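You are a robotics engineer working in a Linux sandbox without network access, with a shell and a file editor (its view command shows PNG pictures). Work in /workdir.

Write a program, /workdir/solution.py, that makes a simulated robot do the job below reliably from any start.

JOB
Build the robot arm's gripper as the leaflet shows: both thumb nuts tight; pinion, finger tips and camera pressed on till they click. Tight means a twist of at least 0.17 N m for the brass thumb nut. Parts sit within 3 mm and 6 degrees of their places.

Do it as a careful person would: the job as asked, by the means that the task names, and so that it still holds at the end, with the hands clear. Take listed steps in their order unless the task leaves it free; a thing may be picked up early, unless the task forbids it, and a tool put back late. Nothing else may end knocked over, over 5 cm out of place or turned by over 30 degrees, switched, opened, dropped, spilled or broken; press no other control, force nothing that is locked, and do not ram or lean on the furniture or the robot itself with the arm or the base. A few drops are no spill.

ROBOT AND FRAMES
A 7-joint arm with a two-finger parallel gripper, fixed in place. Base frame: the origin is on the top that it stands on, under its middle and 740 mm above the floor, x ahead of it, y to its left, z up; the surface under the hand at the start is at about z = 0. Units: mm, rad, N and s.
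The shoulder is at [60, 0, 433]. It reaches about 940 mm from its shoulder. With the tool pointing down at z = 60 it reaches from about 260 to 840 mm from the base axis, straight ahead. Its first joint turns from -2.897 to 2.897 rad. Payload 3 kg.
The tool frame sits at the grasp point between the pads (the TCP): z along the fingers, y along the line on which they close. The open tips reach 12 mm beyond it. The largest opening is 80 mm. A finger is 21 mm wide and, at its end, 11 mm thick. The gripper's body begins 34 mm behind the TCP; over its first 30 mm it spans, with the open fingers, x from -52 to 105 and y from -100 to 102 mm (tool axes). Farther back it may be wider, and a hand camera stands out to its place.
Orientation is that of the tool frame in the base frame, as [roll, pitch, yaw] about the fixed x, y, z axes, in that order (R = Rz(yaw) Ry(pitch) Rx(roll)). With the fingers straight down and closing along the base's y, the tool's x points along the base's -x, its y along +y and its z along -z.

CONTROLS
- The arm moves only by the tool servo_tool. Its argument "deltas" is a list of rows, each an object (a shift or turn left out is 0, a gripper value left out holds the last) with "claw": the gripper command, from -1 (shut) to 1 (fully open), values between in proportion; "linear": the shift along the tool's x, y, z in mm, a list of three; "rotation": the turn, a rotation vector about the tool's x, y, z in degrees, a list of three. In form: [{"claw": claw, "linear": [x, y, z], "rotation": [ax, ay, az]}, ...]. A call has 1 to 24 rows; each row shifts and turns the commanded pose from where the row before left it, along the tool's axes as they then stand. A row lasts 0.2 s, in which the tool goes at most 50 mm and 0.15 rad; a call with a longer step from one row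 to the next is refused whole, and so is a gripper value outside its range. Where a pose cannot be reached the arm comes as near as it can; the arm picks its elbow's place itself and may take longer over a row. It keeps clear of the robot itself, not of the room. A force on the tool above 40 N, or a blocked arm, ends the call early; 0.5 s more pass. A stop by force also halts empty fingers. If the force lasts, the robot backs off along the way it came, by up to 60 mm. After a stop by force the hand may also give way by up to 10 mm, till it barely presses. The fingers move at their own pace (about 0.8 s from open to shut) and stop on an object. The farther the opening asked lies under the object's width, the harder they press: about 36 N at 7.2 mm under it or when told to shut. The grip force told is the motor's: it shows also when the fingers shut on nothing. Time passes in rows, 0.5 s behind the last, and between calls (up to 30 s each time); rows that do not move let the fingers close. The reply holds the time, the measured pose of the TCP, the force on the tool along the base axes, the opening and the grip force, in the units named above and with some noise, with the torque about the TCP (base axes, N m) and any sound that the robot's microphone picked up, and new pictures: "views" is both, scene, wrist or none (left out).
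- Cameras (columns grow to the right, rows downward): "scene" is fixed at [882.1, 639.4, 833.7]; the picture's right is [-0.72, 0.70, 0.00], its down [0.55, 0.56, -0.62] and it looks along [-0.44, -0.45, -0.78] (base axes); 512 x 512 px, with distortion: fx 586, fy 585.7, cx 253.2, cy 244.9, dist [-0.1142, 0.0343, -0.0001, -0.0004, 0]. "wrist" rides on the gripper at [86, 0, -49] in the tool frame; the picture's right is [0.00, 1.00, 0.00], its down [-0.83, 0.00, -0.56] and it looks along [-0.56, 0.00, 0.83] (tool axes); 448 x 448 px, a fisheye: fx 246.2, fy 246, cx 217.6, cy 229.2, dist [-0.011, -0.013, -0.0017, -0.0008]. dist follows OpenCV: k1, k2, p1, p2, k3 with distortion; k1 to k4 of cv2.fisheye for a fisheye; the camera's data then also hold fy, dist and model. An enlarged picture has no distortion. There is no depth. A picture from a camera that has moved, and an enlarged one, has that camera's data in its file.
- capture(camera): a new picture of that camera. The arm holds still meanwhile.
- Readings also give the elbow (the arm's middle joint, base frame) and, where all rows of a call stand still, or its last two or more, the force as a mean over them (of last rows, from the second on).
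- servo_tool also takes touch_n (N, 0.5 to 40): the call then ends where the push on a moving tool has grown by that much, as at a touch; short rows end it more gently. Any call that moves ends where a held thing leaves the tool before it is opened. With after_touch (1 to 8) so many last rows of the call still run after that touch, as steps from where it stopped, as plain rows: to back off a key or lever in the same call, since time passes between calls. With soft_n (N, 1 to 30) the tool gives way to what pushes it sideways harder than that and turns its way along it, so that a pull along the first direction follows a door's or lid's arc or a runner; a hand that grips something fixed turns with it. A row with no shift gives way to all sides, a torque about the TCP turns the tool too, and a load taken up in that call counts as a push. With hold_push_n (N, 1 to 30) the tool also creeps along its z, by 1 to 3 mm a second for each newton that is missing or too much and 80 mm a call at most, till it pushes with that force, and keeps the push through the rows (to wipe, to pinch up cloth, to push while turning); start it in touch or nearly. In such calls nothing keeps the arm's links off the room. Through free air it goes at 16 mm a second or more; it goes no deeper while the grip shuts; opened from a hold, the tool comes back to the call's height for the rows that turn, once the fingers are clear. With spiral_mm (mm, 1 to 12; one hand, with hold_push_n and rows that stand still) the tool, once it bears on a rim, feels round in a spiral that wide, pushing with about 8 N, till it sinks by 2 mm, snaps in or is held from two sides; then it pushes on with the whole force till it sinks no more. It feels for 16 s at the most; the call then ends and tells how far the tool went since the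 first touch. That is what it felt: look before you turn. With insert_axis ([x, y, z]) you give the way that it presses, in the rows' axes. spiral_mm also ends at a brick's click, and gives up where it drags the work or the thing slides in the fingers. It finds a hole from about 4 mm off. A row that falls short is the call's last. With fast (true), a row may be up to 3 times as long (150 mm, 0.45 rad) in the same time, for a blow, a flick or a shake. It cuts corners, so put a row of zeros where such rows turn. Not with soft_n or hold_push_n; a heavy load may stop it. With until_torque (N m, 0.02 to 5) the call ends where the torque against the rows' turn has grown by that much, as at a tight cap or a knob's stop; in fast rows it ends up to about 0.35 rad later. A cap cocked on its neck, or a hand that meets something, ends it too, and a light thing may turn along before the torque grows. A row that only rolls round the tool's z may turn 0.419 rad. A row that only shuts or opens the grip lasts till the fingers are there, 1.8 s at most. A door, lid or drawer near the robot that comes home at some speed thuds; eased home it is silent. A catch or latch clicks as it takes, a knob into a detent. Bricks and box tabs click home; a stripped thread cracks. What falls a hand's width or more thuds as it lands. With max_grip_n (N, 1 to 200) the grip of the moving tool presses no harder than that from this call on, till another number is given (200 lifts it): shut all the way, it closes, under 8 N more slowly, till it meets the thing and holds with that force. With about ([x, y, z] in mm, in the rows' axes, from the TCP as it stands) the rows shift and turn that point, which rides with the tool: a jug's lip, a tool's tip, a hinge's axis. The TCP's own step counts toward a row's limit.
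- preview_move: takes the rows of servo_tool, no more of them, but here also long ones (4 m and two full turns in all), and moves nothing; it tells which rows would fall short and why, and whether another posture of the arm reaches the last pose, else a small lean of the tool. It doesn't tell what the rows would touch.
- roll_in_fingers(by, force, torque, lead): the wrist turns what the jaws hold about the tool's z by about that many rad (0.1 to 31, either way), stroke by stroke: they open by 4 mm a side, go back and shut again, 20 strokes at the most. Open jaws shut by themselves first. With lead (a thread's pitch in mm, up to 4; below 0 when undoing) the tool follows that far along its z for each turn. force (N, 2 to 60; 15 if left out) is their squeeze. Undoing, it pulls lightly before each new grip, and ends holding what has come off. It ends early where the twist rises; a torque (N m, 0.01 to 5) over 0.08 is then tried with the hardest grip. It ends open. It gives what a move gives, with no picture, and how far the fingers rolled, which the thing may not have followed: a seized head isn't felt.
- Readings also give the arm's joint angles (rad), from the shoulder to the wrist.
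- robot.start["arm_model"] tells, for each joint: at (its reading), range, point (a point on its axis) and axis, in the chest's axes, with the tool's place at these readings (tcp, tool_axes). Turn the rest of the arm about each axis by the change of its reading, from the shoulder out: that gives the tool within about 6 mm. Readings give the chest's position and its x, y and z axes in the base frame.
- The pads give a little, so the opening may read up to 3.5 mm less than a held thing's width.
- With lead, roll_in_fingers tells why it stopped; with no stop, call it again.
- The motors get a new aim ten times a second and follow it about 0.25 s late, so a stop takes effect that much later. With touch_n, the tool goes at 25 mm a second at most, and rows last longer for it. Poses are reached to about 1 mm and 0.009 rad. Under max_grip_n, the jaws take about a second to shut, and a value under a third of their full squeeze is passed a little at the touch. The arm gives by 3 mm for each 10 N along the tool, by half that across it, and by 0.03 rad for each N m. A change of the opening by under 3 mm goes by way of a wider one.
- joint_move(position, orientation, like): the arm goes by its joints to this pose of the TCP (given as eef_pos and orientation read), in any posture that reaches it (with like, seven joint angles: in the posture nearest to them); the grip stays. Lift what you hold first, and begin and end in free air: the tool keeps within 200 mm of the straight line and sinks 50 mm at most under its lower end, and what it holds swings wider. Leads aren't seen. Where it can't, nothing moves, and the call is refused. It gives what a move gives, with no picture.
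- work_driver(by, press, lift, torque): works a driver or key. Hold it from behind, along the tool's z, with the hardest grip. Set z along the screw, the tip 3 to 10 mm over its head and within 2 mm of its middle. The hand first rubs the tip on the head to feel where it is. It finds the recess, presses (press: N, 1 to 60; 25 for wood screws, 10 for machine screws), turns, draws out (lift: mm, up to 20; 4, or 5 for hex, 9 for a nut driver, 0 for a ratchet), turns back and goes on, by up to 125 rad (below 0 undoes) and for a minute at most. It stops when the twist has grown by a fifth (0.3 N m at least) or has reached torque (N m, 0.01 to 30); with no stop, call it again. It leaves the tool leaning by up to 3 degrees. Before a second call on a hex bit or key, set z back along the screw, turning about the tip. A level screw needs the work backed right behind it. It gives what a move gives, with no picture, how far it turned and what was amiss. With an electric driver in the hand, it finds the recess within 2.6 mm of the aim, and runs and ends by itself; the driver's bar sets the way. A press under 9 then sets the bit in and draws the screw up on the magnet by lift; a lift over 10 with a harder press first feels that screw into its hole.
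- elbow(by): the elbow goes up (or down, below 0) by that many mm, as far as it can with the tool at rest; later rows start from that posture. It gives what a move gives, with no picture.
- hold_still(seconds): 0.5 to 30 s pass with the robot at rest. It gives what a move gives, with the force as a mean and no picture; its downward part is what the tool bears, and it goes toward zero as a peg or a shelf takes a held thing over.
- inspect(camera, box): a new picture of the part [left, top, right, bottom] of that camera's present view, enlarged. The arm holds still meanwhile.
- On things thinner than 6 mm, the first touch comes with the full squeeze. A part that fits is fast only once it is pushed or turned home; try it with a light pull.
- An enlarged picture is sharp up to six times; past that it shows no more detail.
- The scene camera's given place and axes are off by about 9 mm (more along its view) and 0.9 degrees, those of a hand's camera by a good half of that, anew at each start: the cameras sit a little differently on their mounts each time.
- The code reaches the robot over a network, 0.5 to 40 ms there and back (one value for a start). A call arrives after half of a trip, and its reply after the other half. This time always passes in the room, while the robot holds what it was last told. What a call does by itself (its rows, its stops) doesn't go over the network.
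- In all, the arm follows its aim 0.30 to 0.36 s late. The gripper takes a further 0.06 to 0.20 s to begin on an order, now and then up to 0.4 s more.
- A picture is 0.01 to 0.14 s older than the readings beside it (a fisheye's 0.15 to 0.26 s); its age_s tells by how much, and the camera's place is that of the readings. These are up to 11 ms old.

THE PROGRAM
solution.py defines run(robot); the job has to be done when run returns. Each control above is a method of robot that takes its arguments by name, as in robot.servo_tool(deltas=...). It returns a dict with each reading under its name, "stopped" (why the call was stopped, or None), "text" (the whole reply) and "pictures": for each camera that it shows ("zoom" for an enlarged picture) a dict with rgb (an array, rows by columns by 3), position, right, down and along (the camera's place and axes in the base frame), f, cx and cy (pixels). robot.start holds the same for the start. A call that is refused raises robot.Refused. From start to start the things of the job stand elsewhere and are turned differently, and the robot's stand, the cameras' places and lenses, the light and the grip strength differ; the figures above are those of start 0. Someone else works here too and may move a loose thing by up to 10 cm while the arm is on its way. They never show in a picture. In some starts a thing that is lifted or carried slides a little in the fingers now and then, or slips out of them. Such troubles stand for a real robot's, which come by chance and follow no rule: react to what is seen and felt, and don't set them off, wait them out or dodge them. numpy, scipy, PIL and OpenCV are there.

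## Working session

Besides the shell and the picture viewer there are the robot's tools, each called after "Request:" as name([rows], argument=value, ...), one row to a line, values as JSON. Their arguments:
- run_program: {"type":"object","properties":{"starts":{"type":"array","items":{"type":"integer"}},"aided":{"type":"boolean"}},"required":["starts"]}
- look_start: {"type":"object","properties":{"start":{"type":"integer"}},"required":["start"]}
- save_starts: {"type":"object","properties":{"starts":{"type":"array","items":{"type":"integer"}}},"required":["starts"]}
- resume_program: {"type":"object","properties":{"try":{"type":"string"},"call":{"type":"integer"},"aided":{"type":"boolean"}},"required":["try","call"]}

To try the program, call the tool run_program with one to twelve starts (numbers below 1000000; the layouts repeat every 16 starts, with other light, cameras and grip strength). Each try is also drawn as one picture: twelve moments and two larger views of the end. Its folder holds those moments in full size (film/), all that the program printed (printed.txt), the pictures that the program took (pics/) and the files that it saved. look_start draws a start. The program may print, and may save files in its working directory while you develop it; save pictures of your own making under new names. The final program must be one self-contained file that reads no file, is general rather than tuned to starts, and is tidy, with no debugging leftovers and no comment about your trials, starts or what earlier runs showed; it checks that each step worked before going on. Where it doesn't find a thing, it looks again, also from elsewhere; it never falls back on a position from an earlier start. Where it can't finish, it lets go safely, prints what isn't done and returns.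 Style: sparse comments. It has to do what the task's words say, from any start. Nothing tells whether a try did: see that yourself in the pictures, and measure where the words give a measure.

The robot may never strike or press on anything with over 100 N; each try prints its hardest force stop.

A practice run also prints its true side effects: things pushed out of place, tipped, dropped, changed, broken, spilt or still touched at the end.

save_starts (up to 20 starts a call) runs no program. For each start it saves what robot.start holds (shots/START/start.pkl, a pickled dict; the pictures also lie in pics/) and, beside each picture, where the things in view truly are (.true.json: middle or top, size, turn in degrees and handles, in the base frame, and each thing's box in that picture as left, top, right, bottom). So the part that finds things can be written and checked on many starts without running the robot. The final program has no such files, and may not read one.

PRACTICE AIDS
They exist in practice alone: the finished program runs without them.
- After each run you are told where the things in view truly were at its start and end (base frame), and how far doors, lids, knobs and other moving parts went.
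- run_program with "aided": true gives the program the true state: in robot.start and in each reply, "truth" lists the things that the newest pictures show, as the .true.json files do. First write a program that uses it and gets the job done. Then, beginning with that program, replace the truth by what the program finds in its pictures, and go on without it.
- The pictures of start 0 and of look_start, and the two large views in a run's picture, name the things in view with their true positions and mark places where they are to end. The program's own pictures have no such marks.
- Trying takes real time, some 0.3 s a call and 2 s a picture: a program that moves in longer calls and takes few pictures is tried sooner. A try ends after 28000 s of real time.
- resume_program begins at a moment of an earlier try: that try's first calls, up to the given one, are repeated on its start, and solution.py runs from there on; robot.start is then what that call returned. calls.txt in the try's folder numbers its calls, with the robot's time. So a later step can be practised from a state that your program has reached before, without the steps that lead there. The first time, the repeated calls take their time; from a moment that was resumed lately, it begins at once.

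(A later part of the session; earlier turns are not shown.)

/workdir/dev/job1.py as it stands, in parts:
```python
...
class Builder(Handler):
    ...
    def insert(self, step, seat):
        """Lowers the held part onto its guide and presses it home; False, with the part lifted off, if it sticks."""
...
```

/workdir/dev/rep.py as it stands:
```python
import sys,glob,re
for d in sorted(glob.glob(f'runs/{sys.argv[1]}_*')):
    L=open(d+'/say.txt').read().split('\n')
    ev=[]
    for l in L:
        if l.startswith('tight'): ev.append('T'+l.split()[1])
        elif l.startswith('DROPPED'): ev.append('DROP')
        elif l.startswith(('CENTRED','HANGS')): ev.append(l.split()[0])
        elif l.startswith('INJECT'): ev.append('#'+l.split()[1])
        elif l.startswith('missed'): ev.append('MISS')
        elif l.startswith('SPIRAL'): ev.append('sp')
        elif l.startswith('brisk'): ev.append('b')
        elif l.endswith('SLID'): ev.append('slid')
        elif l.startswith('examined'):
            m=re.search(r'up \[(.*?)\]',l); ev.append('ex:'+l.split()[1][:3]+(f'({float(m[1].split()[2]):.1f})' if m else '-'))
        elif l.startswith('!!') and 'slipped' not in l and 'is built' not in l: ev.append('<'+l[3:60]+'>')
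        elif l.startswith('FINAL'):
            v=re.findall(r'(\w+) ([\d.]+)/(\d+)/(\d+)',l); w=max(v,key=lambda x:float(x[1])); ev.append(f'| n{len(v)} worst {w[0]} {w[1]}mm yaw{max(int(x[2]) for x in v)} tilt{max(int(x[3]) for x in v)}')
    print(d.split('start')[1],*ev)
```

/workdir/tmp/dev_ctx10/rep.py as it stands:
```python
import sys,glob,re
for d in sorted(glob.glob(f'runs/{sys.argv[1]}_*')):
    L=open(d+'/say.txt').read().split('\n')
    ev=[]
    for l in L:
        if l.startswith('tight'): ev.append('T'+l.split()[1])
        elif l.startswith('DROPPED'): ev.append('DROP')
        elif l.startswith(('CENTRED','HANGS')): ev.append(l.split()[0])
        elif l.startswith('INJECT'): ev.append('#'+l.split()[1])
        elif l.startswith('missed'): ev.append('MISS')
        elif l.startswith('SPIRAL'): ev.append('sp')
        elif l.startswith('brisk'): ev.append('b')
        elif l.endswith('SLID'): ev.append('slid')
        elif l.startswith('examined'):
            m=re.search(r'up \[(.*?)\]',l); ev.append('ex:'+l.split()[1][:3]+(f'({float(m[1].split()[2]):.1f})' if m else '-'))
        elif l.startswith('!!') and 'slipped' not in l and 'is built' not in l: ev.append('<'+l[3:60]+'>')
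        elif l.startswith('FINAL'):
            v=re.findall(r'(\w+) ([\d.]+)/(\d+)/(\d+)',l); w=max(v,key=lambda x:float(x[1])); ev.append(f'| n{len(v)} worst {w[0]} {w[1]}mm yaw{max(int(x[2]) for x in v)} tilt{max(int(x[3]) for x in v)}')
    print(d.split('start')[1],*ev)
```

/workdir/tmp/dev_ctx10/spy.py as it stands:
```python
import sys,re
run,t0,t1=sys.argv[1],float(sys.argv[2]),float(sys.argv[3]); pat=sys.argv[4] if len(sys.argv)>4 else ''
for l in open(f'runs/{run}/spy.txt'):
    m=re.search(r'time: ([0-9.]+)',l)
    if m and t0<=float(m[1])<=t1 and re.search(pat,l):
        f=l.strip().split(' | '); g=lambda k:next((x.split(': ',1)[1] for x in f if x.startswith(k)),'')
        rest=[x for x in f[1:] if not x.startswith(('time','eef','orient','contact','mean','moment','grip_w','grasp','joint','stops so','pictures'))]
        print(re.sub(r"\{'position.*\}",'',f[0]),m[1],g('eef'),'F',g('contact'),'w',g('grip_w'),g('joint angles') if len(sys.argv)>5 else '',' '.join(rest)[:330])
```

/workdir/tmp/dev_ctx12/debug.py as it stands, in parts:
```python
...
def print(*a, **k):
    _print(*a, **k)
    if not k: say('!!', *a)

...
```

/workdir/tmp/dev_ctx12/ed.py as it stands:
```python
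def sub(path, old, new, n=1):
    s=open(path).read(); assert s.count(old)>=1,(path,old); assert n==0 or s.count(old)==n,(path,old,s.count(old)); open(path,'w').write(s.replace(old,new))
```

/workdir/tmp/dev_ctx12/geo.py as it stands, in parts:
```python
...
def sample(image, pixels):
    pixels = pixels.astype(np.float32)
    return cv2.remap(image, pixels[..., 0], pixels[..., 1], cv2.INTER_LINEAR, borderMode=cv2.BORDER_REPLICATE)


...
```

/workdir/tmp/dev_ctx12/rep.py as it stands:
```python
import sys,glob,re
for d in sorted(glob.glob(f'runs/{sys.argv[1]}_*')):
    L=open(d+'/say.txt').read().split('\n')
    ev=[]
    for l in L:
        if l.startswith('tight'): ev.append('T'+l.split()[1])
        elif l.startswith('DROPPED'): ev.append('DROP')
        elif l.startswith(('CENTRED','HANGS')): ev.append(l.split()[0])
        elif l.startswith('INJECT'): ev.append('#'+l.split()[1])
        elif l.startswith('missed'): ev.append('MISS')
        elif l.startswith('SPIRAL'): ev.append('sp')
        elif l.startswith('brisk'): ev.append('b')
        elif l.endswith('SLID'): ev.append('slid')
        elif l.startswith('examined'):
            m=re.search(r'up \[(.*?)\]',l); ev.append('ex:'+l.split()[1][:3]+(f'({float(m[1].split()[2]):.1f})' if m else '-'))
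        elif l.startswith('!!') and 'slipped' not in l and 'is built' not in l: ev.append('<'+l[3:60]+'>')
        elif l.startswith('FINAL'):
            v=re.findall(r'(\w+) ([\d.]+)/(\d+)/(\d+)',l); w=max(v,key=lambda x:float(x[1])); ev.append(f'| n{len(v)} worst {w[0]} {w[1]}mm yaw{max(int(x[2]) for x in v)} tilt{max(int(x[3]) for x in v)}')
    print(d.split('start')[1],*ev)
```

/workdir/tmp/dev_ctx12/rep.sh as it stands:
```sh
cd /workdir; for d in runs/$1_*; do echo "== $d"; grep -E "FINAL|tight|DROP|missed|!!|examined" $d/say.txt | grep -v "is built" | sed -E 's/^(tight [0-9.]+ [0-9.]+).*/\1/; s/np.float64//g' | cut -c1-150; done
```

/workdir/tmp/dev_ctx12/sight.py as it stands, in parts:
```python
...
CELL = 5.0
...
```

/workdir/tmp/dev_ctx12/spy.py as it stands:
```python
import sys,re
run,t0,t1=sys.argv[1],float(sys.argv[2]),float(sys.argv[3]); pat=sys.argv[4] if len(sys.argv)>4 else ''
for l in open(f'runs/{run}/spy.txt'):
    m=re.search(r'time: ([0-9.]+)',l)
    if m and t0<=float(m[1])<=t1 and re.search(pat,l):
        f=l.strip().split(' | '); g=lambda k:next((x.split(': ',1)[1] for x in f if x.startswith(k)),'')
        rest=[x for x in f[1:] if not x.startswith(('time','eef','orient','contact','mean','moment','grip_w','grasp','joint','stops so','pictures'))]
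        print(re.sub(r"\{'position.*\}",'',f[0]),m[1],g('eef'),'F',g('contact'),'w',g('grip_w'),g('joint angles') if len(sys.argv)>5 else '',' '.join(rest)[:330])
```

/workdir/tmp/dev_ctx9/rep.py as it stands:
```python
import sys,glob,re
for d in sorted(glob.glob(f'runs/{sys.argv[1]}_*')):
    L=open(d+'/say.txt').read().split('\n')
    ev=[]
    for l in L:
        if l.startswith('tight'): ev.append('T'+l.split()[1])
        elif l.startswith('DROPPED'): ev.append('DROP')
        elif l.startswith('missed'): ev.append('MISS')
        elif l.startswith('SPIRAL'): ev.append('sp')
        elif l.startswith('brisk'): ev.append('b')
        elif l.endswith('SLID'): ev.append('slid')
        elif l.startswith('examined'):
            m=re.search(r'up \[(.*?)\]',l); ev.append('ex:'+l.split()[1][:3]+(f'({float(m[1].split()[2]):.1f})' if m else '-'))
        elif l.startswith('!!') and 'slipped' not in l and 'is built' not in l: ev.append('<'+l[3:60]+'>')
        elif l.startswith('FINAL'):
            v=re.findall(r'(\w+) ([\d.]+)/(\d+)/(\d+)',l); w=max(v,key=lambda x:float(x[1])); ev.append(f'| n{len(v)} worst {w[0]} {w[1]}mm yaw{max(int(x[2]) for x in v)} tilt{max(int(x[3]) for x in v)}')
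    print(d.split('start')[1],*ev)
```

```bash
cd /workdir; python3 dev/rep.py 065; sed 's/np.float64//g' runs/065_start403/say.txt | sed -n '/== servo/,$p' | cut -c1-170; t=$(grep DROPPED runs/065_start403/say.txt | awk '{print $2}'); python3 dev/spy.py 065_start403 $(python3 -c "print($t-12,$t+4)") . | cut -c1-330
```

```text
396 T0.233 T0.213 | n10 worst bri 1.4mm yaw1 tilt0
397 T0.270 T0.247 sp | n10 worst nut 1.1mm yaw0 tilt0
398 T0.267 T0.273 | n10 worst jaw 1.4mm yaw1 tilt0
399 T0.260 T0.260 sp | n10 worst nut 1.2mm yaw1 tilt0
400 DROP ex:ser(1.0) DROP ex:bri(1.0) slid T0.257 T0.253 | n10 worst bri 1.1mm yaw1 tilt0
401 <Jaw 1: the jaw is not where it was seen.> T0.257 T0.260 b sp | n10 worst nut 1.2mm yaw1 tilt0
402 <Thumb nut 1: the nut is not where it was seen.> T0.270 T0.260 | n10 worst nut 1.4mm yaw0 tilt0
403 DROP ex:ser- ex:ser- <Stopped: no loose servo was found.> <Not fitted: servo, pinion, jaw 1, jaw 2, bridge plate, th>
404 slid T0.270 T0.247 sp | n10 worst jaw 1.6mm yaw0 tilt0
405 DROP ex:ser(1.0) slid slid MISS <Bridge plate: the fingers did not close on the bridge.> ex:bri- ex:bri(1.0) T0.237 T0.203 | n10 worst nut 1.2mm yaw0 tilt0
406 ex:jaw(1.0) T0.223 T0.243 | n10 worst nut 1.3mm yaw0 tilt0
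407 DROP ex:jaw(1.0) CENTRED ex:jaw(1.0) sp T0.263 DROP ex:nut(1.0) T0.250 | n10 worst bri 1.3mm yaw1 tilt0
== servo 40.9
located servo [ 493.3 -199.4] 154 0.86 0.84
shift servo ((-10, 0, 30.5), 0.35, 0, 0)
close [ 0.3 -0.2] -0.001 0.97
down 55.1 [ -7.7 117.2  46. ] F [ 0.6  0.5 -0.4] w 33.6
set down 63.6 [ 85.4 140.6  50.5] F [ 0.4 -0.3  0. ] w 18.6 stopped in row 11: the force on the tool changed b
located servo [ 574.5 -249.2] 154 0.81 1.0
close [ 0.2 -0.3] 0.004 0.99
down 81.2 [ 90.1 142.2  43.2] F [-0.3  0.7 -0.1] w 33.6
held [-0.4  0.   0.2] [-0.4  0.   0. ] 0.99 w 19.0 20.0 ('true', array([-0. ,  0.5,  0.1]), 0)
DROPPED 88.0 [ 90.5 142.5 110.7] F [0.1 0.4 0.1] w 0.0
!! Servo: the servo slipped out of the fingers.
examined servo nothing 3
examined servo nothing 3
!! Stopped: no loose servo was found.
!! Not fitted: servo, pinion, jaw 1, jaw 2, bridge plate, thumb nut 1, thumb nut 2, finger tip 1, finger tip 2, camera.
62 hold_still {'seconds': 0.5} rows=0 76.7 [582.1, -252.9, 77.9] F [-0.7, 0.0, -0.5] w 33.6  
64 servo_tool {'touch_n': 6} rows=4 78.3 [581.5, -252.7, 63.6] F [-0.1, -0.9, 0.8] w 33.6  
65 servo_tool {} rows=3 79.6 [581.7, -252.7, 63.7] F [-0.3, -1.0, -1.6] w 33.6  
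66 servo_tool {'touch_n': 5} rows=5 81.2 [581.6, -252.8, 42.9] F [-0.3, 0.7, -0.1] w 33.6  
67 servo_tool {'max_grip_n': 200} rows=1 82.5 [581.6, -252.7, 42.7] F [-0.2, -0.2, -0.3] w 19.0  
68 hold_still {'seconds': 0.5} rows=0 83.5 [581.6, -252.8, 42.7] F [-0.1, 0.4, -0.2] w 19.0  
70 servo_tool {} rows=3 84.9 [581.6, -251.7, 62.7] F [0.1, 0.2, -0.8] w 19.0  
71 servo_tool {} rows=2 86.1 [582.2, -252.8, 110.5] F [-0.2, 0.3, -0.3] w 0.0  
72 joint_move  rows=0 87.1 [582.1, -252.9, 110.5] F [0.3, -0.1, 0.8] w 0.0  heard: thud, thud stopped: the held thing left the tool; the commanded pose is now the measured one
73 servo_tool {'max_grip_n': 200} rows=1 88.0 [582.1, -252.9, 110.4] F [0.2, -0.3, 0.1] w 0.0  
74 joint_move  rows=0 89.1 [616.9, -250.3, 129.5] F [0.5, -1.1, 0.6] w 0.0  
75 hold_still {'seconds': 0.5} rows=0 90.1 [616.8, -250.2, 129.3] F [-0.4, -0.8, -0.6] w 0.0  
```

View /workdir/runs/065_start403/film.png

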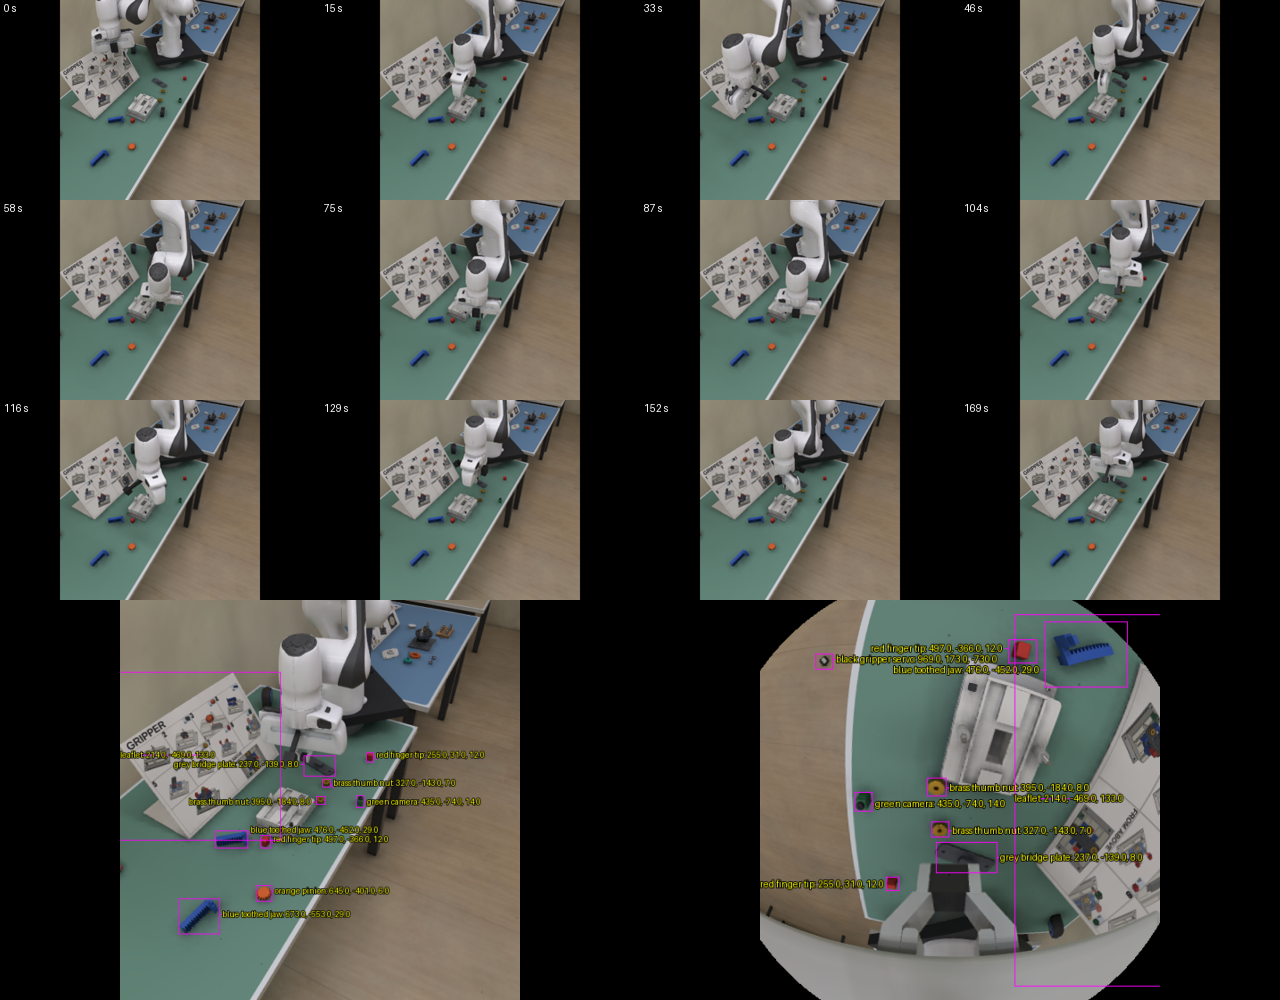

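```bash
cd /workdir && grep -n "def free_places" -A75 dev/*.py | head -130
```

```text
dev/plan.py:190:def free_places(room, part, grip, seat, lie=None):
dev/plan.py-191-    """Poses on bare table where the part can be put down from this grip: as in lie, or else ready to be fitted."""
dev/plan.py-192-    points, ready = room.points(without=part), lie is None
dev/plan.py-193-    lie = flat(0, 0, 0, yaw_of(part.pose)) if ready else lie
dev/plan.py-194-    lie = shifted(lie, Thing(part.kind, lie).middle * (-1, -1, 0))
dev/plan.py-195-    bare = cv2.distanceTransform(room.bare.astype(np.uint8), cv2.DIST_L2, 5) * CELL
dev/plan.py-196-    places = GROUND[::5, ::5][bare[::5, ::5] > 35]
dev/plan.py-197-    out = np.linalg.norm(places[:, :2] - SHOULDER[:2], axis=1)
dev/plan.py-198-    aside = np.linalg.norm(places[:, :2] - room.housing.pose[:2, 3], axis=1)
dev/plan.py-199-    places = places[(np.abs(out - 480) < 180) & (aside > 150) if ready else (np.abs(out - 470) < 290) & (aside > 120)]
dev/plan.py-200-    others, stand = cKDTree(points[:, :2]), cKDTree(SURFACES['stand'][:, :2])
dev/plan.py-201-    effort = (np.linalg.norm(places - part.middle, axis=1) + 0.5 * np.linalg.norm(places - seat[:3, 3], axis=1)
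dev/plan.py-202-              - 3 * np.minimum(others.query(places[:, :2])[0], 60 + part.radius) + 200 * (stand.query(places[:, :2])[0] < 125))
dev/plan.py-203-    if not ready:  # it may roll, or fall back where it did before
dev/plan.py-204-        effort -= 3 * np.minimum(sample(bare, places[None, :, :2] / CELL + len(bare) / 2)[0], 90)
dev/plan.py-205-        effort += 300 * sum(np.linalg.norm(places - place, axis=1) < 100 for place in room.tipped_at)
dev/plan.py-206-    start, blocks = wrist_turn(part.pose @ grip.square), hand_blocks(grip.release(not ready) + 2)
dev/plan.py-207-    for place in places[np.argsort(effort)][:150 if ready else 400]:
dev/plan.py-208-        for spin in sorted(np.arange(-7, 7) * np.pi / 7, key=abs):
dev/plan.py-209-            there = Thing(part.kind, flat(*place, spin) @ lie)
dev/plan.py-210-            foot = there.points[::10, :2]
dev/plan.py-211-            T = there.pose @ grip.square
dev/plan.py-212-            if (sample(bare, foot[None] / CELL + len(bare) / 2).min() > 25 and others.query(foot)[0].min() > 25
dev/plan.py-213-                    and in_reach(T) and in_reach(backed(T, 80)) and in_reach(raised(T, 100)) and abs(wrist_turn(T) - start) < 3.5
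dev/plan.py-214-                    and all(clearance(shifted(T, z * UP), blocks, points) > (2.5 if ready or z else 1) for z in (0, 25, 60))
dev/plan.py-215-                    and (fitting_grips(points, there, seat) if ready else not there.on_side or can_tip(there, points))):
dev/plan.py-216-                yield there.pose
dev/plan.py-217-                break
```

```bash
cd /workdir && wc -l dev/*.py && grep -n "def bare" -B2 -A30 dev/*.py | head -120; cat dev/dry.sh; cat dev/ed.py
```

```text
   304 dev/arm.py
    28 dev/ba0.py
    54 dev/base.py
    61 dev/dbg.py
    57 dev/debug.py
     2 dev/ed.py
    56 dev/exp_arm.py
     9 dev/exp_blind.py
    33 dev/exp_faults.py
    29 dev/exp_mast.py
    15 dev/exp_roll.py
    40 dev/exp_servo.py
    27 dev/exp_snap.py
    20 dev/exp_tight.py
    33 dev/exp_topple.py
    27 dev/fake.py
    26 dev/final.py
   322 dev/geo.py
   270 dev/geo_old.py
   246 dev/job0.py
   410 dev/job1.py
    25 dev/mk_layouts.py
   128 dev/models.py
    47 dev/models_old.py
    10 dev/mont.py
   217 dev/plan.py
    19 dev/rep.py
    11 dev/show.py
    13 dev/show2.py
    13 dev/show3.py
   426 dev/sight.py
     8 dev/spy.py
    19 dev/spy_run.py
    70 dev/t_dry.py
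    20 dev/t_exam.py
    11 dev/t_exam2.py
    14 dev/t_exam3.py
    17 dev/t_fit.py
    19 dev/t_hand.py
    21 dev/t_house.py
    58 dev/t_parts.py
    12 dev/t_pick.py
    24 dev/t_plan.py
     8 dev/t_sc2.py
    12 dev/t_sc3.py
    28 dev/t_scene.py
    14 dev/t_slide.py
    16 dev/t_steps.py
    32 dev/t_survey.py
    17 dev/t_view.py
    21 dev/t_wr.py
    15 dev/tri.py
  3434 total
cd /workdir; export OMP_NUM_THREADS=1 OPENBLAS_NUM_THREADS=1
python3 dev/t_dry.py $1 $2 0 1 2 3 4 5 6 7 > tmp/p0.txt 2>&1 & python3 dev/t_dry.py $1 $2 8 9 10 11 12 13 14 15 > tmp/p1.txt 2>&1; wait; cat tmp/p0.txt tmp/p1.txt
def sub(path, old, new, n=1):
    s=open(path).read(); assert s.count(old)>=1,(path,old); assert n==0 or s.count(old)==n,(path,old,s.count(old)); open(path,'w').write(s.replace(old,new))
```

```bash
cd /workdir && grep -n "\.bare" dev/{geo,models,sight,arm,plan,job0,job1}.py; sed -n 1,426p dev/sight.py
```

```text
dev/arm.py:246:        self.bare = np.zeros(GROUND.shape[:2], bool)
dev/plan.py:195:    bare = cv2.distanceTransform(room.bare.astype(np.uint8), cv2.DIST_L2, 5) * CELL
dev/job0.py:163:        self.room.bare |= ground_map(view, colour_masks(view, self.table)['table']) > 0.5


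# ---------------------------------------------------------------- finding things

def tints(view):
    r, g, b = np.moveaxis(np.log(cv2.GaussianBlur(view.rgb.astype(np.float32), (0, 0), 0.6) + 8), 2, 0)
    return np.dstack([r - g, b - g, g])


def table_tint(view, guess=None):
    """The table's colour in this picture: the one near the guess, or else that of the greenest large area."""
    seen = tints(view)[::3, ::3].reshape(-1, 3)
    lit = seen[seen[:, 2] > 3.7]
    if guess is None:
        share = cv2.blur(np.histogram2d(*lit.T[:2], 50, [(-1, 1)] * 2)[0], (3, 3)) * 9 / len(seen)
        guess = np.r_[min(np.argwhere(share >= min(share.max(), 0.04)), key=sum) * 0.04 - 0.98, 4.9]
    tint = guess
    for spread in (0.12, 0.09, 0.09):
        near = lit[np.linalg.norm((lit - tint)[:, :2], axis=1) < spread]
        if len(near) < 0.03 * len(seen):
            return guess
        tint = np.median(near, 0)
    return tint


def enclosed(mask, most):
    """The holes in the mask that have fewer than so many pixels."""
    holes, _ = ndimage.label(ndimage.binary_fill_holes(mask) & ~mask)
    return (np.bincount(holes.ravel()) < most)[holes]


def colour_masks(view, table):
    red, blue, light = np.moveaxis(tints(view) - table, 2, 0)
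    hue, strength = np.degrees(np.arctan2(blue, red)), np.hypot(red, blue)
    if table[2] > 5.35:  # overexposed: the table pales where its green is clipped
        strength[(view.rgb[..., 1] > 245) & (red > 0) & (red + table[0] < -0.04) & (hue > 0)] = 0
    bare = ((strength < 0.1) & (light > -0.9)).astype(np.float32)
    light = light - cv2.blur(light * bare, (81, 81)) / (cv2.blur(bare, (81, 81)) + 0.01)
    plain = (hue > -8) & (hue < 58) & (strength > 0.16) & (strength < 0.48)
    grey = (red > -0.06) & (strength < 0.48) & (light < np.where(plain, -0.02, -0.7))
    sticker = enclosed(grey, (35 * view.focal[0] / view.pose[2, 3]) ** 2) & (strength > 0.12)
    return {
        'table': (strength < 0.12) & (light > -0.65),
        'white': plain & (light > -0.3),
        'servo': grey | sticker,
        'bridge': grey,
        'jaw': (hue > 75) & (hue < 135) & (strength > 0.3),
        'tip': (hue > -12) & (hue < 15) & (strength > 0.55),
        'pinion': (hue > -40) & (hue < -12) & (strength > 0.45),
        'nut': (hue > -85) & (hue < -40) & (strength > 0.35),
        'camera': (hue > -178) & (hue < -115) & (strength > 0.13) & (light < 0.1),
    }


def evidence_for(kind, masks):
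    """+1 where the picture has the kind's colour, below 0 where the kind cannot be, 0 where it does not tell."""
    coloured = np.any([masks[other] for other in ('jaw', 'tip', 'pinion', 'nut', 'camera')], 0)
    evidence = np.where(masks[kind], 1, np.where(coloured, -0.2, -1)).astype(np.float32)
    if kind in ('camera', 'servo', 'nut'):
        evidence[(evidence < 0) & ~masks['table']] = 0
    if kind == 'servo':
        evidence[(evidence == 0) & masks['white']] = -0.4
    if kind == 'camera':
        evidence[evidence < 0] = -0.4
        evidence[masks['bridge']] = 0.7
    return evidence


def covered(view, blocks, margin, nearer=1e6):
    """The pixels in which any of the blocks shows, or the rim of the lens."""
    rows, columns = view.rgb.shape[:2]
    grid = np.stack(np.meshgrid(np.arange(1.5, columns, 4), np.arange(1.5, rows, 4)), -1)
    rays = view.rays(grid.reshape(-1, 2))
    hit = rays @ view.pose[:3, 2] < 0.56
    for solid, T in blocks:
        hit |= distance_to_block(view.pose[:3, 3], rays, solid, T, margin) < nearer
    return cv2.resize(hit.reshape(grid.shape[:2]).astype(np.float32), (columns, rows)) > 0.3


def silhouette(view, solids, T, scale=1.0):
    """The solids drawn on a small patch, and the patch's corner in the scaled picture."""
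    rings = [view.project(apply(T, s.corners + s.radius * np.sign(s.corners - s.corners.mean(0)))) * scale for s in solids]
    corner = np.floor(np.concatenate(rings).min(0)).astype(int) - 5
    size = np.clip(np.ceil(np.concatenate(rings).max(0)).astype(int) + 6 - corner, 1, 2000)
    patch = np.zeros(size[::-1], np.uint8)
    for ring in rings:
        cv2.fillConvexPoly(patch, cv2.convexHull(np.round((ring - corner) * 16).astype(np.int32)), 1, shift=4)
    return patch, corner


def cut(image, corner, size):
    """A part of the image; zero where it lies outside."""
    shift = np.float32([[1, 0, -corner[0]], [0, 1, -corner[1]]])
    return cv2.warpAffine(image, shift, (int(size[0]), int(size[1])), flags=cv2.INTER_NEAREST)


class Stencil:
    """Slides a kind's silhouette over the evidence near a place."""

    def __init__(self, view, evidence, kind, place):
        self.view, self.kind = view, kind
        self.per_mm = np.linalg.norm(np.diff(view.project([place, place + view.pose[:3, 0]]), axis=0))
        self.scale = scale = min(1.0, 55 / (np.linalg.norm(np.subtract(*bounds(SOLIDS[kind]))) * self.per_mm))
        self.small = cv2.warpAffine(cv2.GaussianBlur(evidence, (0, 0), 0.4 / scale), np.float32([[scale, 0, 0], [0, scale, 0]]),
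                                    tuple(int(n * scale) + 1 for n in evidence.shape[::-1]))

    def slide(self, T, reach):
        """The best score within reach, and the shift in pixels that gives it."""
        slack = int(reach * self.per_mm * self.scale) + 2
        patch, corner = silhouette(self.view, SOLIDS[self.kind], T, self.scale)
        ring = cv2.dilate(patch, np.ones((7, 7), np.uint8)) - patch
        near = cut(self.small, corner - slack, np.array(patch.shape[::-1]) + 2 * slack)
        score = (cv2.matchTemplate(near, patch.astype(np.float32), cv2.TM_CCORR)
                 - cv2.matchTemplate(np.maximum(near, 0), ring.astype(np.float32), cv2.TM_CCORR)) / max(patch.sum(), 1)
        _, top, _, at = cv2.minMaxLoc(score)
        return top, (np.array(at) - slack) / self.scale


def match(view, evidence, kind, poses, reach):
    """The kind in that one of the poses, shifted on the level, whose silhouette fits the evidence best."""
    stencil = Stencil(view, evidence, kind, Thing(kind, poses[0]).middle)
    score, shift, T = max(((*stencil.slide(T, reach), T) for T in poses), key=lambda option: option[0])
    middle = Thing(kind, T).middle
    return Thing(kind, shifted(T, view.on_level(view.project(middle) + shift, middle[2])[0] - middle), score)


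def turned_poses(kind, place, count=24):
    """The kind upright with its middle over place, in all turns that look different."""
    middle = np.mean(bounds(SOLIDS[kind]), 0) * (1, 1, 0)
    period = 2 * np.pi / SYMMETRY[kind]
    turns = 1 if kind == 'nut' else max(count // SYMMETRY[kind], 4)
    return [flat(*place[:2], 0, k * period / turns) @ frame(-middle) for k in range(turns)]


def facing(view, T):
    return T[:3, 2] @ unit(view.pose[:3, 3] - T[:3, 3])


def showing(view, kind, T, hiding=()):
    """The kind at T as fit_edges takes it, with the holes in the face that is turned to the camera."""
    side = facing(view, T)
    holes = [(HOLES[kind][int(side > 0)], 'dark')] if kind in HOLES and abs(side) > 0.25 else []
    return view, T, FEATURES[kind] + holes, hiding


def refine(view, thing, hiding=(), reaches=(8, 5, 3, 3)):
    """The thing after a fit of its place and turn; its score is the share of its outline found."""
    def pose(x):
        return shifted(thing.pose, (x[0], x[1], 0)) @ frame(axes=turn(thing.pose[2, :3] * x[2]))
    x, matched, _ = fit_edges(lambda x: [showing(view, thing.kind, pose(x), hiding)], np.zeros(3), (4, 4, 0.15), reaches)
    return Thing(thing.kind, pose(x), matched)


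def find_held(view, held, spread):
    """A held part in the tool frame, as the picture shows it."""
    def pose(x):
        return frame(x[:3], turn(x[3:])) @ held.pose
    x, matched, _ = fit_edges(lambda x: [showing(view, held.kind, view.tool @ pose(x))], np.zeros(6), spread, (25, 16, 10, 6, 4, 3))
    return Thing(held.kind, pose(x), matched)


def find_slide(view, held):
    """How a held part has moved since it showed at that pose in the tool frame, and the share of its outline found.

    The pads leave it little freedom but to sink and to swing about their closing line.
    """
    sinking = -view.tool[2, :3] * (1, 0, 1)

    def slide(x):
        return frame(x[0] * sinking + (x[1], x[2], 0), turn((0, x[3], 0)))

    def attempt(sunk, swung, freedom, reaches):
        x, matched, _ = fit_edges(lambda x: [showing(view, held.kind, view.tool @ slide(x) @ held.pose)],
                                  (sunk, 0, 0, swung), freedom * np.array([3, 0.4, 0.2, 0.05]), reaches)
        return slide(x), matched

    starts = product((0, 3, 6, 9), (0, -0.2, 0.2, -0.4, 0.4) if held.kind in ('jaw', 'servo') else (0,))
    unmoved = attempt(0, 0, 0.01, (3,))
    moved = max((attempt(*start, 1, (14, 9, 6, 4, 3)) for start in starts), key=lambda option: option[1])
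    return moved if moved[1] > unmoved[1] + 0.12 else unmoved


def with_shaft(view, brass, T, score):
    """A servo at T, scored by whether brass shows where its shaft would be."""
    patch, corner = silhouette(view, [rod(0, 0, 6, 38, 47)], T)
    return Thing('servo', T, score + (0.1 if cut(brass.astype(np.uint8), corner, patch.shape[::-1])[patch > 0].any() else -0.2))


def spot(view, table, hiding, kinds=COUNT):
    """The loose parts that stand on the table in this picture."""
    masks = colour_masks(view, table)
    blind = covered(view, hiding, 3)
    found = []
    for kind in kinds:
        low, high = bounds(SOLIDS[kind])
        evidence = evidence_for(kind, masks) * ~blind
        tried = ~masks[kind]
        for _ in range(12):
            count, labels, stats, centres = cv2.connectedComponentsWithStats(((evidence > 0) & ~tried).astype(np.uint8))
            places = view.on_level(centres, 0.4 * high[2])
            area = stats[:, 4] * (np.linalg.norm(places - view.pose[:3, 3], axis=1) / view.focal[0]) ** 2
            area /= np.prod(np.sort(high - low)[1:])
            likely = [i for i in range(1, count) if 0.1 < area[i] < 5 and stats[i, 4] > 12 and np.hypot(*places[i, :2]) < 1050]
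            if not likely:
                break
            i = min(likely, key=lambda i: abs(np.log(area[i] / 0.8)))
            thing = match(view, evidence, kind, turned_poses(kind, places[i]), 0.5 * np.linalg.norm(high - low))
            thing = match(view, evidence, kind, [thing.pose @ flat(0, 0, 0, a) for a in (0, -0.13, -0.065, 0.065, 0.13)], 8)
            if kind == 'servo':
                thing = max((with_shaft(view, masks['nut'], T, thing.score)
                             for T in (thing.pose, thing.pose @ flat(-20, 0, 0, np.pi))), key=lambda t: t.score)
            patch, corner = silhouette(view, SOLIDS[kind], thing.pose)
            ring = cv2.dilate(patch, np.ones((9, 9), np.uint8)) > patch
            on_table = cut(masks['table'].astype(np.uint8), corner, patch.shape[::-1])[ring].mean()
            if thing.score > 0.3 and on_table > 0.25:
                found.append(thing)
                taken = cut(cv2.dilate(patch, np.ones((3, 3), np.uint8)), -corner, blind.shape[::-1]) > 0
                evidence[taken] = 0
                blind |= taken & (kind == 'bridge' and thing.score > 0.55)
            else:
                tried |= labels == i
    kept = []
    for thing in sorted(found, key=lambda t: -t.score):
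        if not any(thing.overlaps(other) for other in kept):
            kept.append(thing)
    return kept


def all_turns(kind):
    """Orientations some 22 degrees apart, without those that look alike."""
    sector = 2 * np.pi / SYMMETRY[kind] - 0.05
    ups = [up for up in product((-1, -0.4, 0, 0.4, 1), repeat=3)
           if np.abs(up).max() == 1 and np.arctan2(up[1], up[0]) % (2 * np.pi) < sector]
    tilts = [turn(unit(np.cross(up, UP) + (1e-6, 0, 0)) * np.arccos(unit(np.array(up))[2])) for up in ups]
    return [turn((0, 0, k * np.pi / 8)) @ tilt for tilt in tilts for k in range(16)]


def lumps(views, evidences, place, hiding):
    """The middles of the spaces near place that the pictures show filled, the largest first."""
    cells = np.moveaxis(np.mgrid[-96:97:4, -96:97:4, 2:120:4], 0, -1) + np.r_[place[:2], 0]
    points, votes = cells.reshape(-1, 3), []
    for view, evidence in zip(views, evidences):
        vote = sample(np.pad(evidence, 1), view.project(points).reshape(len(cells), -1, 2) + 1).ravel()
        votes.append(vote * ~behind(view.pose[:3, 3], points, hiding))
    filled = ((np.array(votes) > 0.4).sum(0) > 1) & (np.min(votes, 0) > -0.3)
    labels, _ = ndimage.label(filled.reshape(cells.shape[:3]))
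    sizes = np.bincount(labels.ravel())[1:]
    return [cells[labels == i + 1].mean(0) for i in np.argsort(-sizes) if sizes[i] > 20]


def mark_shown(view, thing):
    """From 1 if the picture shows the part's socket or brass shaft where it would be, to -1 if it should but does not."""
    if thing.kind == 'servo' and facing(view, thing.pose) > -0.2:
        shaft, body = (sample(view.ink('warm'), view.project(points)[None]) for points in (apply(thing.pose, SHAFT), thing.points))
        return np.clip((shaft.max() - np.median(body) - 0.22) / 0.1, -1, 1)
    if thing.kind not in SOCKETS or facing(view, thing.pose) > -0.3:
        return 0.0
    hx, hy, z = SOCKETS[thing.kind]
    inner, outer = (sample(view.ink('light'), view.project(apply(thing.pose, np.c_[ring, np.full(36, z)]))[None])
                    for ring in (circle(0, 0, 0.6) * (hx, hy), circle(0, 0, 1) * (hx + 2.5, hy + 2.5)))
    return np.clip((0.85 - inner.mean() / outer.mean()) / 0.12, -1, 1)


def right_way_round(views, thing):
    return thing.flipped if sum(mark_shown(view, thing.flipped) - mark_shown(view, thing) for view in views) > 0.5 else thing


def sunk(points, housing):
    """How deep the points would lie in the table or in the housing's body."""
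    x, y, z = apply(inverse(housing.pose), points).T
    beside_pocket = np.max([np.abs(x + 10) - 20.5, np.abs(y) - 10.5, POCKET_FLOOR - z], 0)
    return max(-points[:, 2].min(), np.min([66 - np.abs(x), 57 - np.abs(y), DECK - z, beside_pocket], 0).max(), 0)


def fit_lying(views, evidences, kind, place, hiding, housing):
    """The kind near place, in the few ways of lying that fit the pictures best."""
    stencils = []
    for view, evidence in zip(views, evidences):
        hidden = covered(view, hiding, 1, np.linalg.norm(view.pose[:3, 3] - place) - 10)
        stencils.append(Stencil(view, np.where(hidden, np.maximum(evidence, 0), evidence), kind, place))
    centre = SURFACES[kind].mean(0)

    def placed(axes, place, reach):
        scores, shifts = zip(*[stencil.slide(frame(place - axes @ centre, axes), reach) for stencil in stencils])
        rays = [view.rays(view.project(place) + shift)[0] for view, shift in zip(views, shifts)]
        across = [(np.eye(3) - np.outer(ray, ray)) * max(score, 0.01) for ray, score in zip(rays, scores)]
        place = np.linalg.solve(sum(across), sum(A @ view.pose[:3, 3] for A, view in zip(across, views)))
        depth = sunk((SURFACES[kind][::5] - centre) @ axes.T + place, housing)
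        return np.mean(scores) - 0.02 * max(depth - 5, 0), axes, place

    def polished(axes, place):
        for step in (0.2, 0.12, 0.07):
            _, axes, place = max((placed(turn(step * np.array(way)) @ axes, place, 3) for way in product((0, -1, 1), repeat=3)),
                                 key=lambda option: option[0])

        def pose(x):
            return frame(place + x[:3], turn(x[3:]) @ axes) @ frame(-centre)
        x, matched, _ = fit_edges(lambda x: [showing(view, kind, pose(x), hiding) for view in views], np.zeros(6),
                                  (2, 2, 2, 0.12, 0.12, 0.12), (8, 5, 3, 3))
        thing = Thing(kind, pose(x))
        thing.score = (matched + np.mean([stencil.slide(thing.pose, 0)[0] for stencil in stencils])) / 2
        return thing

    starts = []
    for _, axes, middle in sorted((placed(axes, place, 10) for axes in all_turns(kind)), key=lambda option: -option[0])[:60]:
        alike = 2 if SYMMETRY[kind] > 2 else [0, 2]
        if len(starts) < 8 and all(np.abs((axes.T @ other)[alike, alike]).min() < 0.88 or axes[:, 2] @ other[:, 2] < 0 for other, _ in starts):
            starts.append((axes, middle))
    return [right_way_round(views, polished(*start)) for start in starts]


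def find_lying(views, table, kind, place, others):
    """The part of the kind near place, however and on whatever it lies; None if there is none."""
    dark = {'servo', 'bridge', 'camera', 'stand'}
    alike = [block for thing in others if thing.kind in (kind, 'leaflet') or {kind, thing.kind} <= dark for block in thing.blocks]
    hiding = [block for thing in others if thing.kind != 'wall' for block in thing.blocks]
    evidences = [evidence_for(kind, colour_masks(view, table_tint(view, table))) * ~covered(view, alike + view.hand, 2)
                 for view in views]
    props = cKDTree(np.concatenate([thing.points for thing in others]))
    housing = next(thing for thing in others if thing.kind == 'housing')

    def credit(thing):
        gap = min(thing.points[:, 2].min(), props.query(thing.points)[0].min())
        marks = sum(mark_shown(view, thing) for view in views)
        return thing.score + 0.05 * marks + 0.02 * thing.upright - 0.025 * np.clip(abs(gap - 0.8) - 1, 0, 4)

    for middle in lumps(views, evidences, place, hiding)[:3]:
        options = [thing for thing in fit_lying(views, evidences, kind, middle, hiding, housing) if sunk(thing.points, housing) < 7]
        DEBUG(options=options)
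        thing = max(options, key=credit, default=None)
        if thing and thing.score > 0.45 and credit(thing) > 0.36:
            return at_rest(thing, props.query(thing.points)[0].min() < 3)
    return None


def at_rest(thing, propped):
    """The thing levelled and set on the table, where it is near enough to that."""
    pose = thing.pose
    steepest = max((*pose[:3, :3].T, *-pose[:3, :3].T), key=lambda axis: axis[2])
    if pose[2, 2] > np.cos(0.12 if propped else 0.35):
        pose = flat(*thing.middle, yaw_of(pose)) @ frame(-apply(inverse(pose), thing.middle))
    elif steepest[2] > np.cos(0.12) and not propped:
        pose = frame(thing.middle, turn(np.cross(steepest, UP))) @ frame(-thing.middle) @ pose
    low = pose[2, 3] if pose[2, 2] == 1 else apply(pose, SURFACES[thing.kind])[:, 2].min()
    return Thing(thing.kind, shifted(pose, -low * UP) if low < (2.5 if propped else 8) else pose, thing.score)


CELL = 5.0
GROUND = np.dstack([*np.meshgrid(*[np.arange(-220, 220) * CELL] * 2), np.zeros((440, 440))])


def ground_map(view, image, z=0.0):
    """The image as seen from above, at a level, in the cells of GROUND."""
    places = GROUND + (0, 0, z)
    pixels = view.project(places.reshape(-1, 3)).reshape(*places.shape[:2], 2)
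    seen = ((pixels > 0) & (pixels < np.array(image.shape[::-1]) - 1)).all(2) & (view.depth(places) > 50)
    return sample(image.astype(np.float32), pixels) * seen


def white_and_table(view, table):
    masks, blind = colour_masks(view, table), covered(view, view.hand, 6)
    return masks['white'] & ~blind, masks['table'] & ~blind


def find_housing(view, table):
    """A white block with table all round it, either way round."""
    masks = white_and_table(view, table)
    radius = np.hypot(*np.mgrid[-28:29, -28:29]) * CELL
    disc, ring = radius < 55, (radius > 112) & (radius < 140)
    white, green = (ground_map(view, mask, 20) for mask in masks)
    score = cv2.filter2D(white, -1, disc / disc.sum()) * cv2.filter2D(green, -1, ring / ring.sum())
    place = GROUND[np.unravel_index(np.argmax(score), score.shape)]
    evidence = np.select(masks, (1, -1), 0.2).astype(np.float32)
    housing = match(view, evidence, 'housing', turned_poses('housing', place, 48), 40)
    return housing if score.max() > 0.35 and housing.score > 0.5 else None


def find_leaflet(view, table, housing):
    """The leaflet, by its lower edge: white behind it, table in front and beyond both ends."""
    white, green = (ground_map(view, mask) for mask in white_and_table(view, table))
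    row, column = np.round(housing.pose[1::-1, 3] / CELL + len(white) / 2).astype(int)
    white, green, places = (m[max(row - 130, 0):row + 130, max(column - 130, 0):column + 130] for m in (white, green, GROUND))
    down_rows, across = np.mgrid[-52:53, -52:53] * CELL
    best, found = 0.45, None
    for yaw in np.radians(np.arange(0, 360, 3)):
        x, y = across * np.cos(yaw) + down_rows * np.sin(yaw), down_rows * np.cos(yaw) - across * np.sin(yaw)
        behind, front = (np.abs(x) < 205) & (y < 0) & (y > -45), (np.abs(x) < 210) & (y > 0) & (y < 20)
        ends = (np.abs(np.abs(x) - 230) < 18) & (np.abs(y + 5) < 8)
        score = (cv2.filter2D(white, -1, behind / behind.sum())
                 * cv2.filter2D(green, -1, 0.7 * front / front.sum() + 0.3 * ends / ends.sum()))
        score *= (housing.pose[:2, 3] - places[..., :2]) @ (-np.sin(yaw), np.cos(yaw)) > 60
        if score.max() > best:
            best = score.max()
            found = Thing('leaflet', flat(*places[np.unravel_index(np.argmax(score), score.shape)], yaw) @ LEAFLET_LEAN, best)
    return found


def sighting(view):
    """How surely the picture shows housing and leaflet, and the two of them."""
    table = table_tint(view)
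    housing = find_housing(view, table)
    leaflet = housing and find_leaflet(view, table, housing)
    if not leaflet:
        return 0.0, None, None
    housing = refine(view, housing, reaches=(4, 3, 2, 2))
    return min(leaflet.score, housing.score + 0.35), housing, leaflet


def refine_leaflet(views, table, leaflet):
    """The leaflet's pose at which the table shows just outside its rim and not inside it."""
    rim = np.array([(x, 0, 0) for x in range(-200, 201, 20)] + [(x, 0, z) for x in (-210, 210) for z in range(10, 120, 10)], float)
    outward = np.where(rim[:, 2:] > 0, rim * (1 / 210, 0, 0), -UP)
    margins = np.multiply.outer((2, 4, 8, 16, 32), outward)
    greens = [np.pad(colour_masks(view, table)['table'] * 2 - np.float32(1), 1) for view in views]
    facing = [((apply(inverse(leaflet.pose), view.pose[:3, 3]) - rim) * outward).sum(1) < 0 for view in views]

    def contrast(pose):
        sides = apply(pose, np.concatenate([rim + margins, rim - margins]))
        shown = [sample(green, view.project(sides.reshape(-1, 3)).reshape(10, -1, 2) + 1) for view, green in zip(views, greens)]
        return sum((np.maximum(s[:5], 0) * np.maximum(-s[5:], 0))[:, seen].sum() for s, seen in zip(shown, facing))

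    foot = leaflet.pose @ inverse(LEAFLET_LEAN)
    for step in (32, 16, 8, 8, 4, 4, 2, 1):
        foot = max((foot @ flat(step * x, step * y / 3, 0, step * a / 400) for x, y, a in product((0, -1, 1), repeat=3)),
                   key=lambda T: contrast(T @ LEAFLET_LEAN))
    return foot @ LEAFLET_LEAN
```

```bash
cd /workdir && cat > tmp/e.py <<'EOF'
import sys; sys.path.insert(0,'dev')
from ed import sub
sub('dev/plan.py', """    if not ready:  # it may roll, or fall back where it did before
        effort -= 3 * np.minimum(sample(bare, places[None, :, :2] / CELL + len(bare) / 2)[0], 90)
        effort += 300""", """    effort -= 3 * np.minimum(sample(bare, places[None, :, :2] / CELL + len(bare) / 2)[0], 100)  # room to roll in
    if not ready:
        effort += 300""")
EOF
python3 tmp/e.py && sh dev/dry.sh 0 1 && sh dev/dry.sh 0.4 5
```

```text
0 1 ok 9 g15 ser pin jaw jaw* jaw bri* bri nut* nut nut tip* tip tip cam
1 1 ok 8 g15 ser pin jaw jaw bri nut* nut* nut nut tip tip* tip cam
2 1 ok 5 g15 ser* ser pin jaw jaw bri nut nut tip tip cam
3 1 ok 6 g15 ser* ser pin jaw jaw* jaw bri* bri nut nut tip tip* tip cam
4 1 ok 10 g15 tip* ser pin jaw jaw* jaw bri nut nut tip tip cam
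5 1 ok 11 g15 tip* ser pin jaw jaw bri* bri nut nut tip tip cam* cam
6 1 ok 9 g15 ser* ser pin jaw* jaw jaw bri* bri nut nut tip* tip tip cam
7 1 ok 9 g15 ser pin jaw jaw* jaw bri* bri nut nut tip* tip tip cam
8 1 ok 8 g15 ser* ser pin jaw jaw* jaw bri* bri nut* nut nut tip tip cam
9 1 ok 5 g15 ser pin jaw jaw* jaw bri nut nut tip tip cam
10 1 ok 8 g15 ser pin jaw jaw bri* bri nut nut tip* tip tip* tip cam* cam
11 1 ok 6 g15 ser pin jaw* jaw jaw* jaw bri* bri nut nut tip tip cam
12 1 ok 6 g15 ser pin jaw jaw bri* bri nut nut tip tip cam
13 1 ok 9 g15 ser pin* pin jaw* jaw jaw* jaw bri nut nut* nut tip* tip tip cam
14 1 ok 7 g15 ser pin jaw* jaw jaw bri* bri nut nut tip tip cam
15 1 ok 9 g15 ser pin jaw* jaw jaw* jaw bri nut nut* nut tip* tip tip* tip cam* cam
0 5 ok 10 g15 ser pin jaw jaw* jaw bri* bri nut* nut nut tip* tip tip cam
1 5 ok 9 g15 ser pin jaw jaw bri nut* nut* nut nut tip tip* tip cam
2 5 ok 5 g15 ser* ser pin jaw jaw bri nut nut tip tip cam
3 5 ok 7 g15 ser* ser pin jaw jaw bri* bri nut nut tip tip* tip cam
4 5 ok 9 g15 tip* ser pin jaw jaw* jaw bri nut nut tip tip cam
5 5 ok 11 g15 tip* ser pin jaw jaw bri* bri nut nut tip tip cam* cam
6 5 ok 9 g15 ser* ser pin jaw jaw* jaw bri* bri nut nut tip* tip tip cam
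7 5 ok 8 g15 ser pin jaw jaw* jaw bri* bri nut nut tip* tip tip cam
8 5 ok 8 g15 ser* ser pin jaw jaw* jaw bri* bri nut nut tip tip cam* cam
9 5 ok 5 g15 ser pin jaw jaw* jaw bri nut nut tip tip cam
10 5 ok 9 g15 ser pin jaw jaw bri* bri nut nut tip* tip tip* tip cam* cam
11 5 ok 7 g15 ser pin jaw jaw* jaw bri* bri nut nut tip tip cam
12 5 ok 7 g15 ser pin jaw jaw bri* bri nut nut tip* tip tip cam
13 5 ok 10 g15 ser pin* pin jaw* jaw jaw* jaw bri nut nut* nut tip* tip tip cam
14 5 ok 7 g15 ser pin* pin jaw* jaw jaw bri* bri nut nut tip tip cam
15 5 ok 7 g15 ser pin jaw jaw* jaw bri nut nut* nut tip tip* tip cam
```

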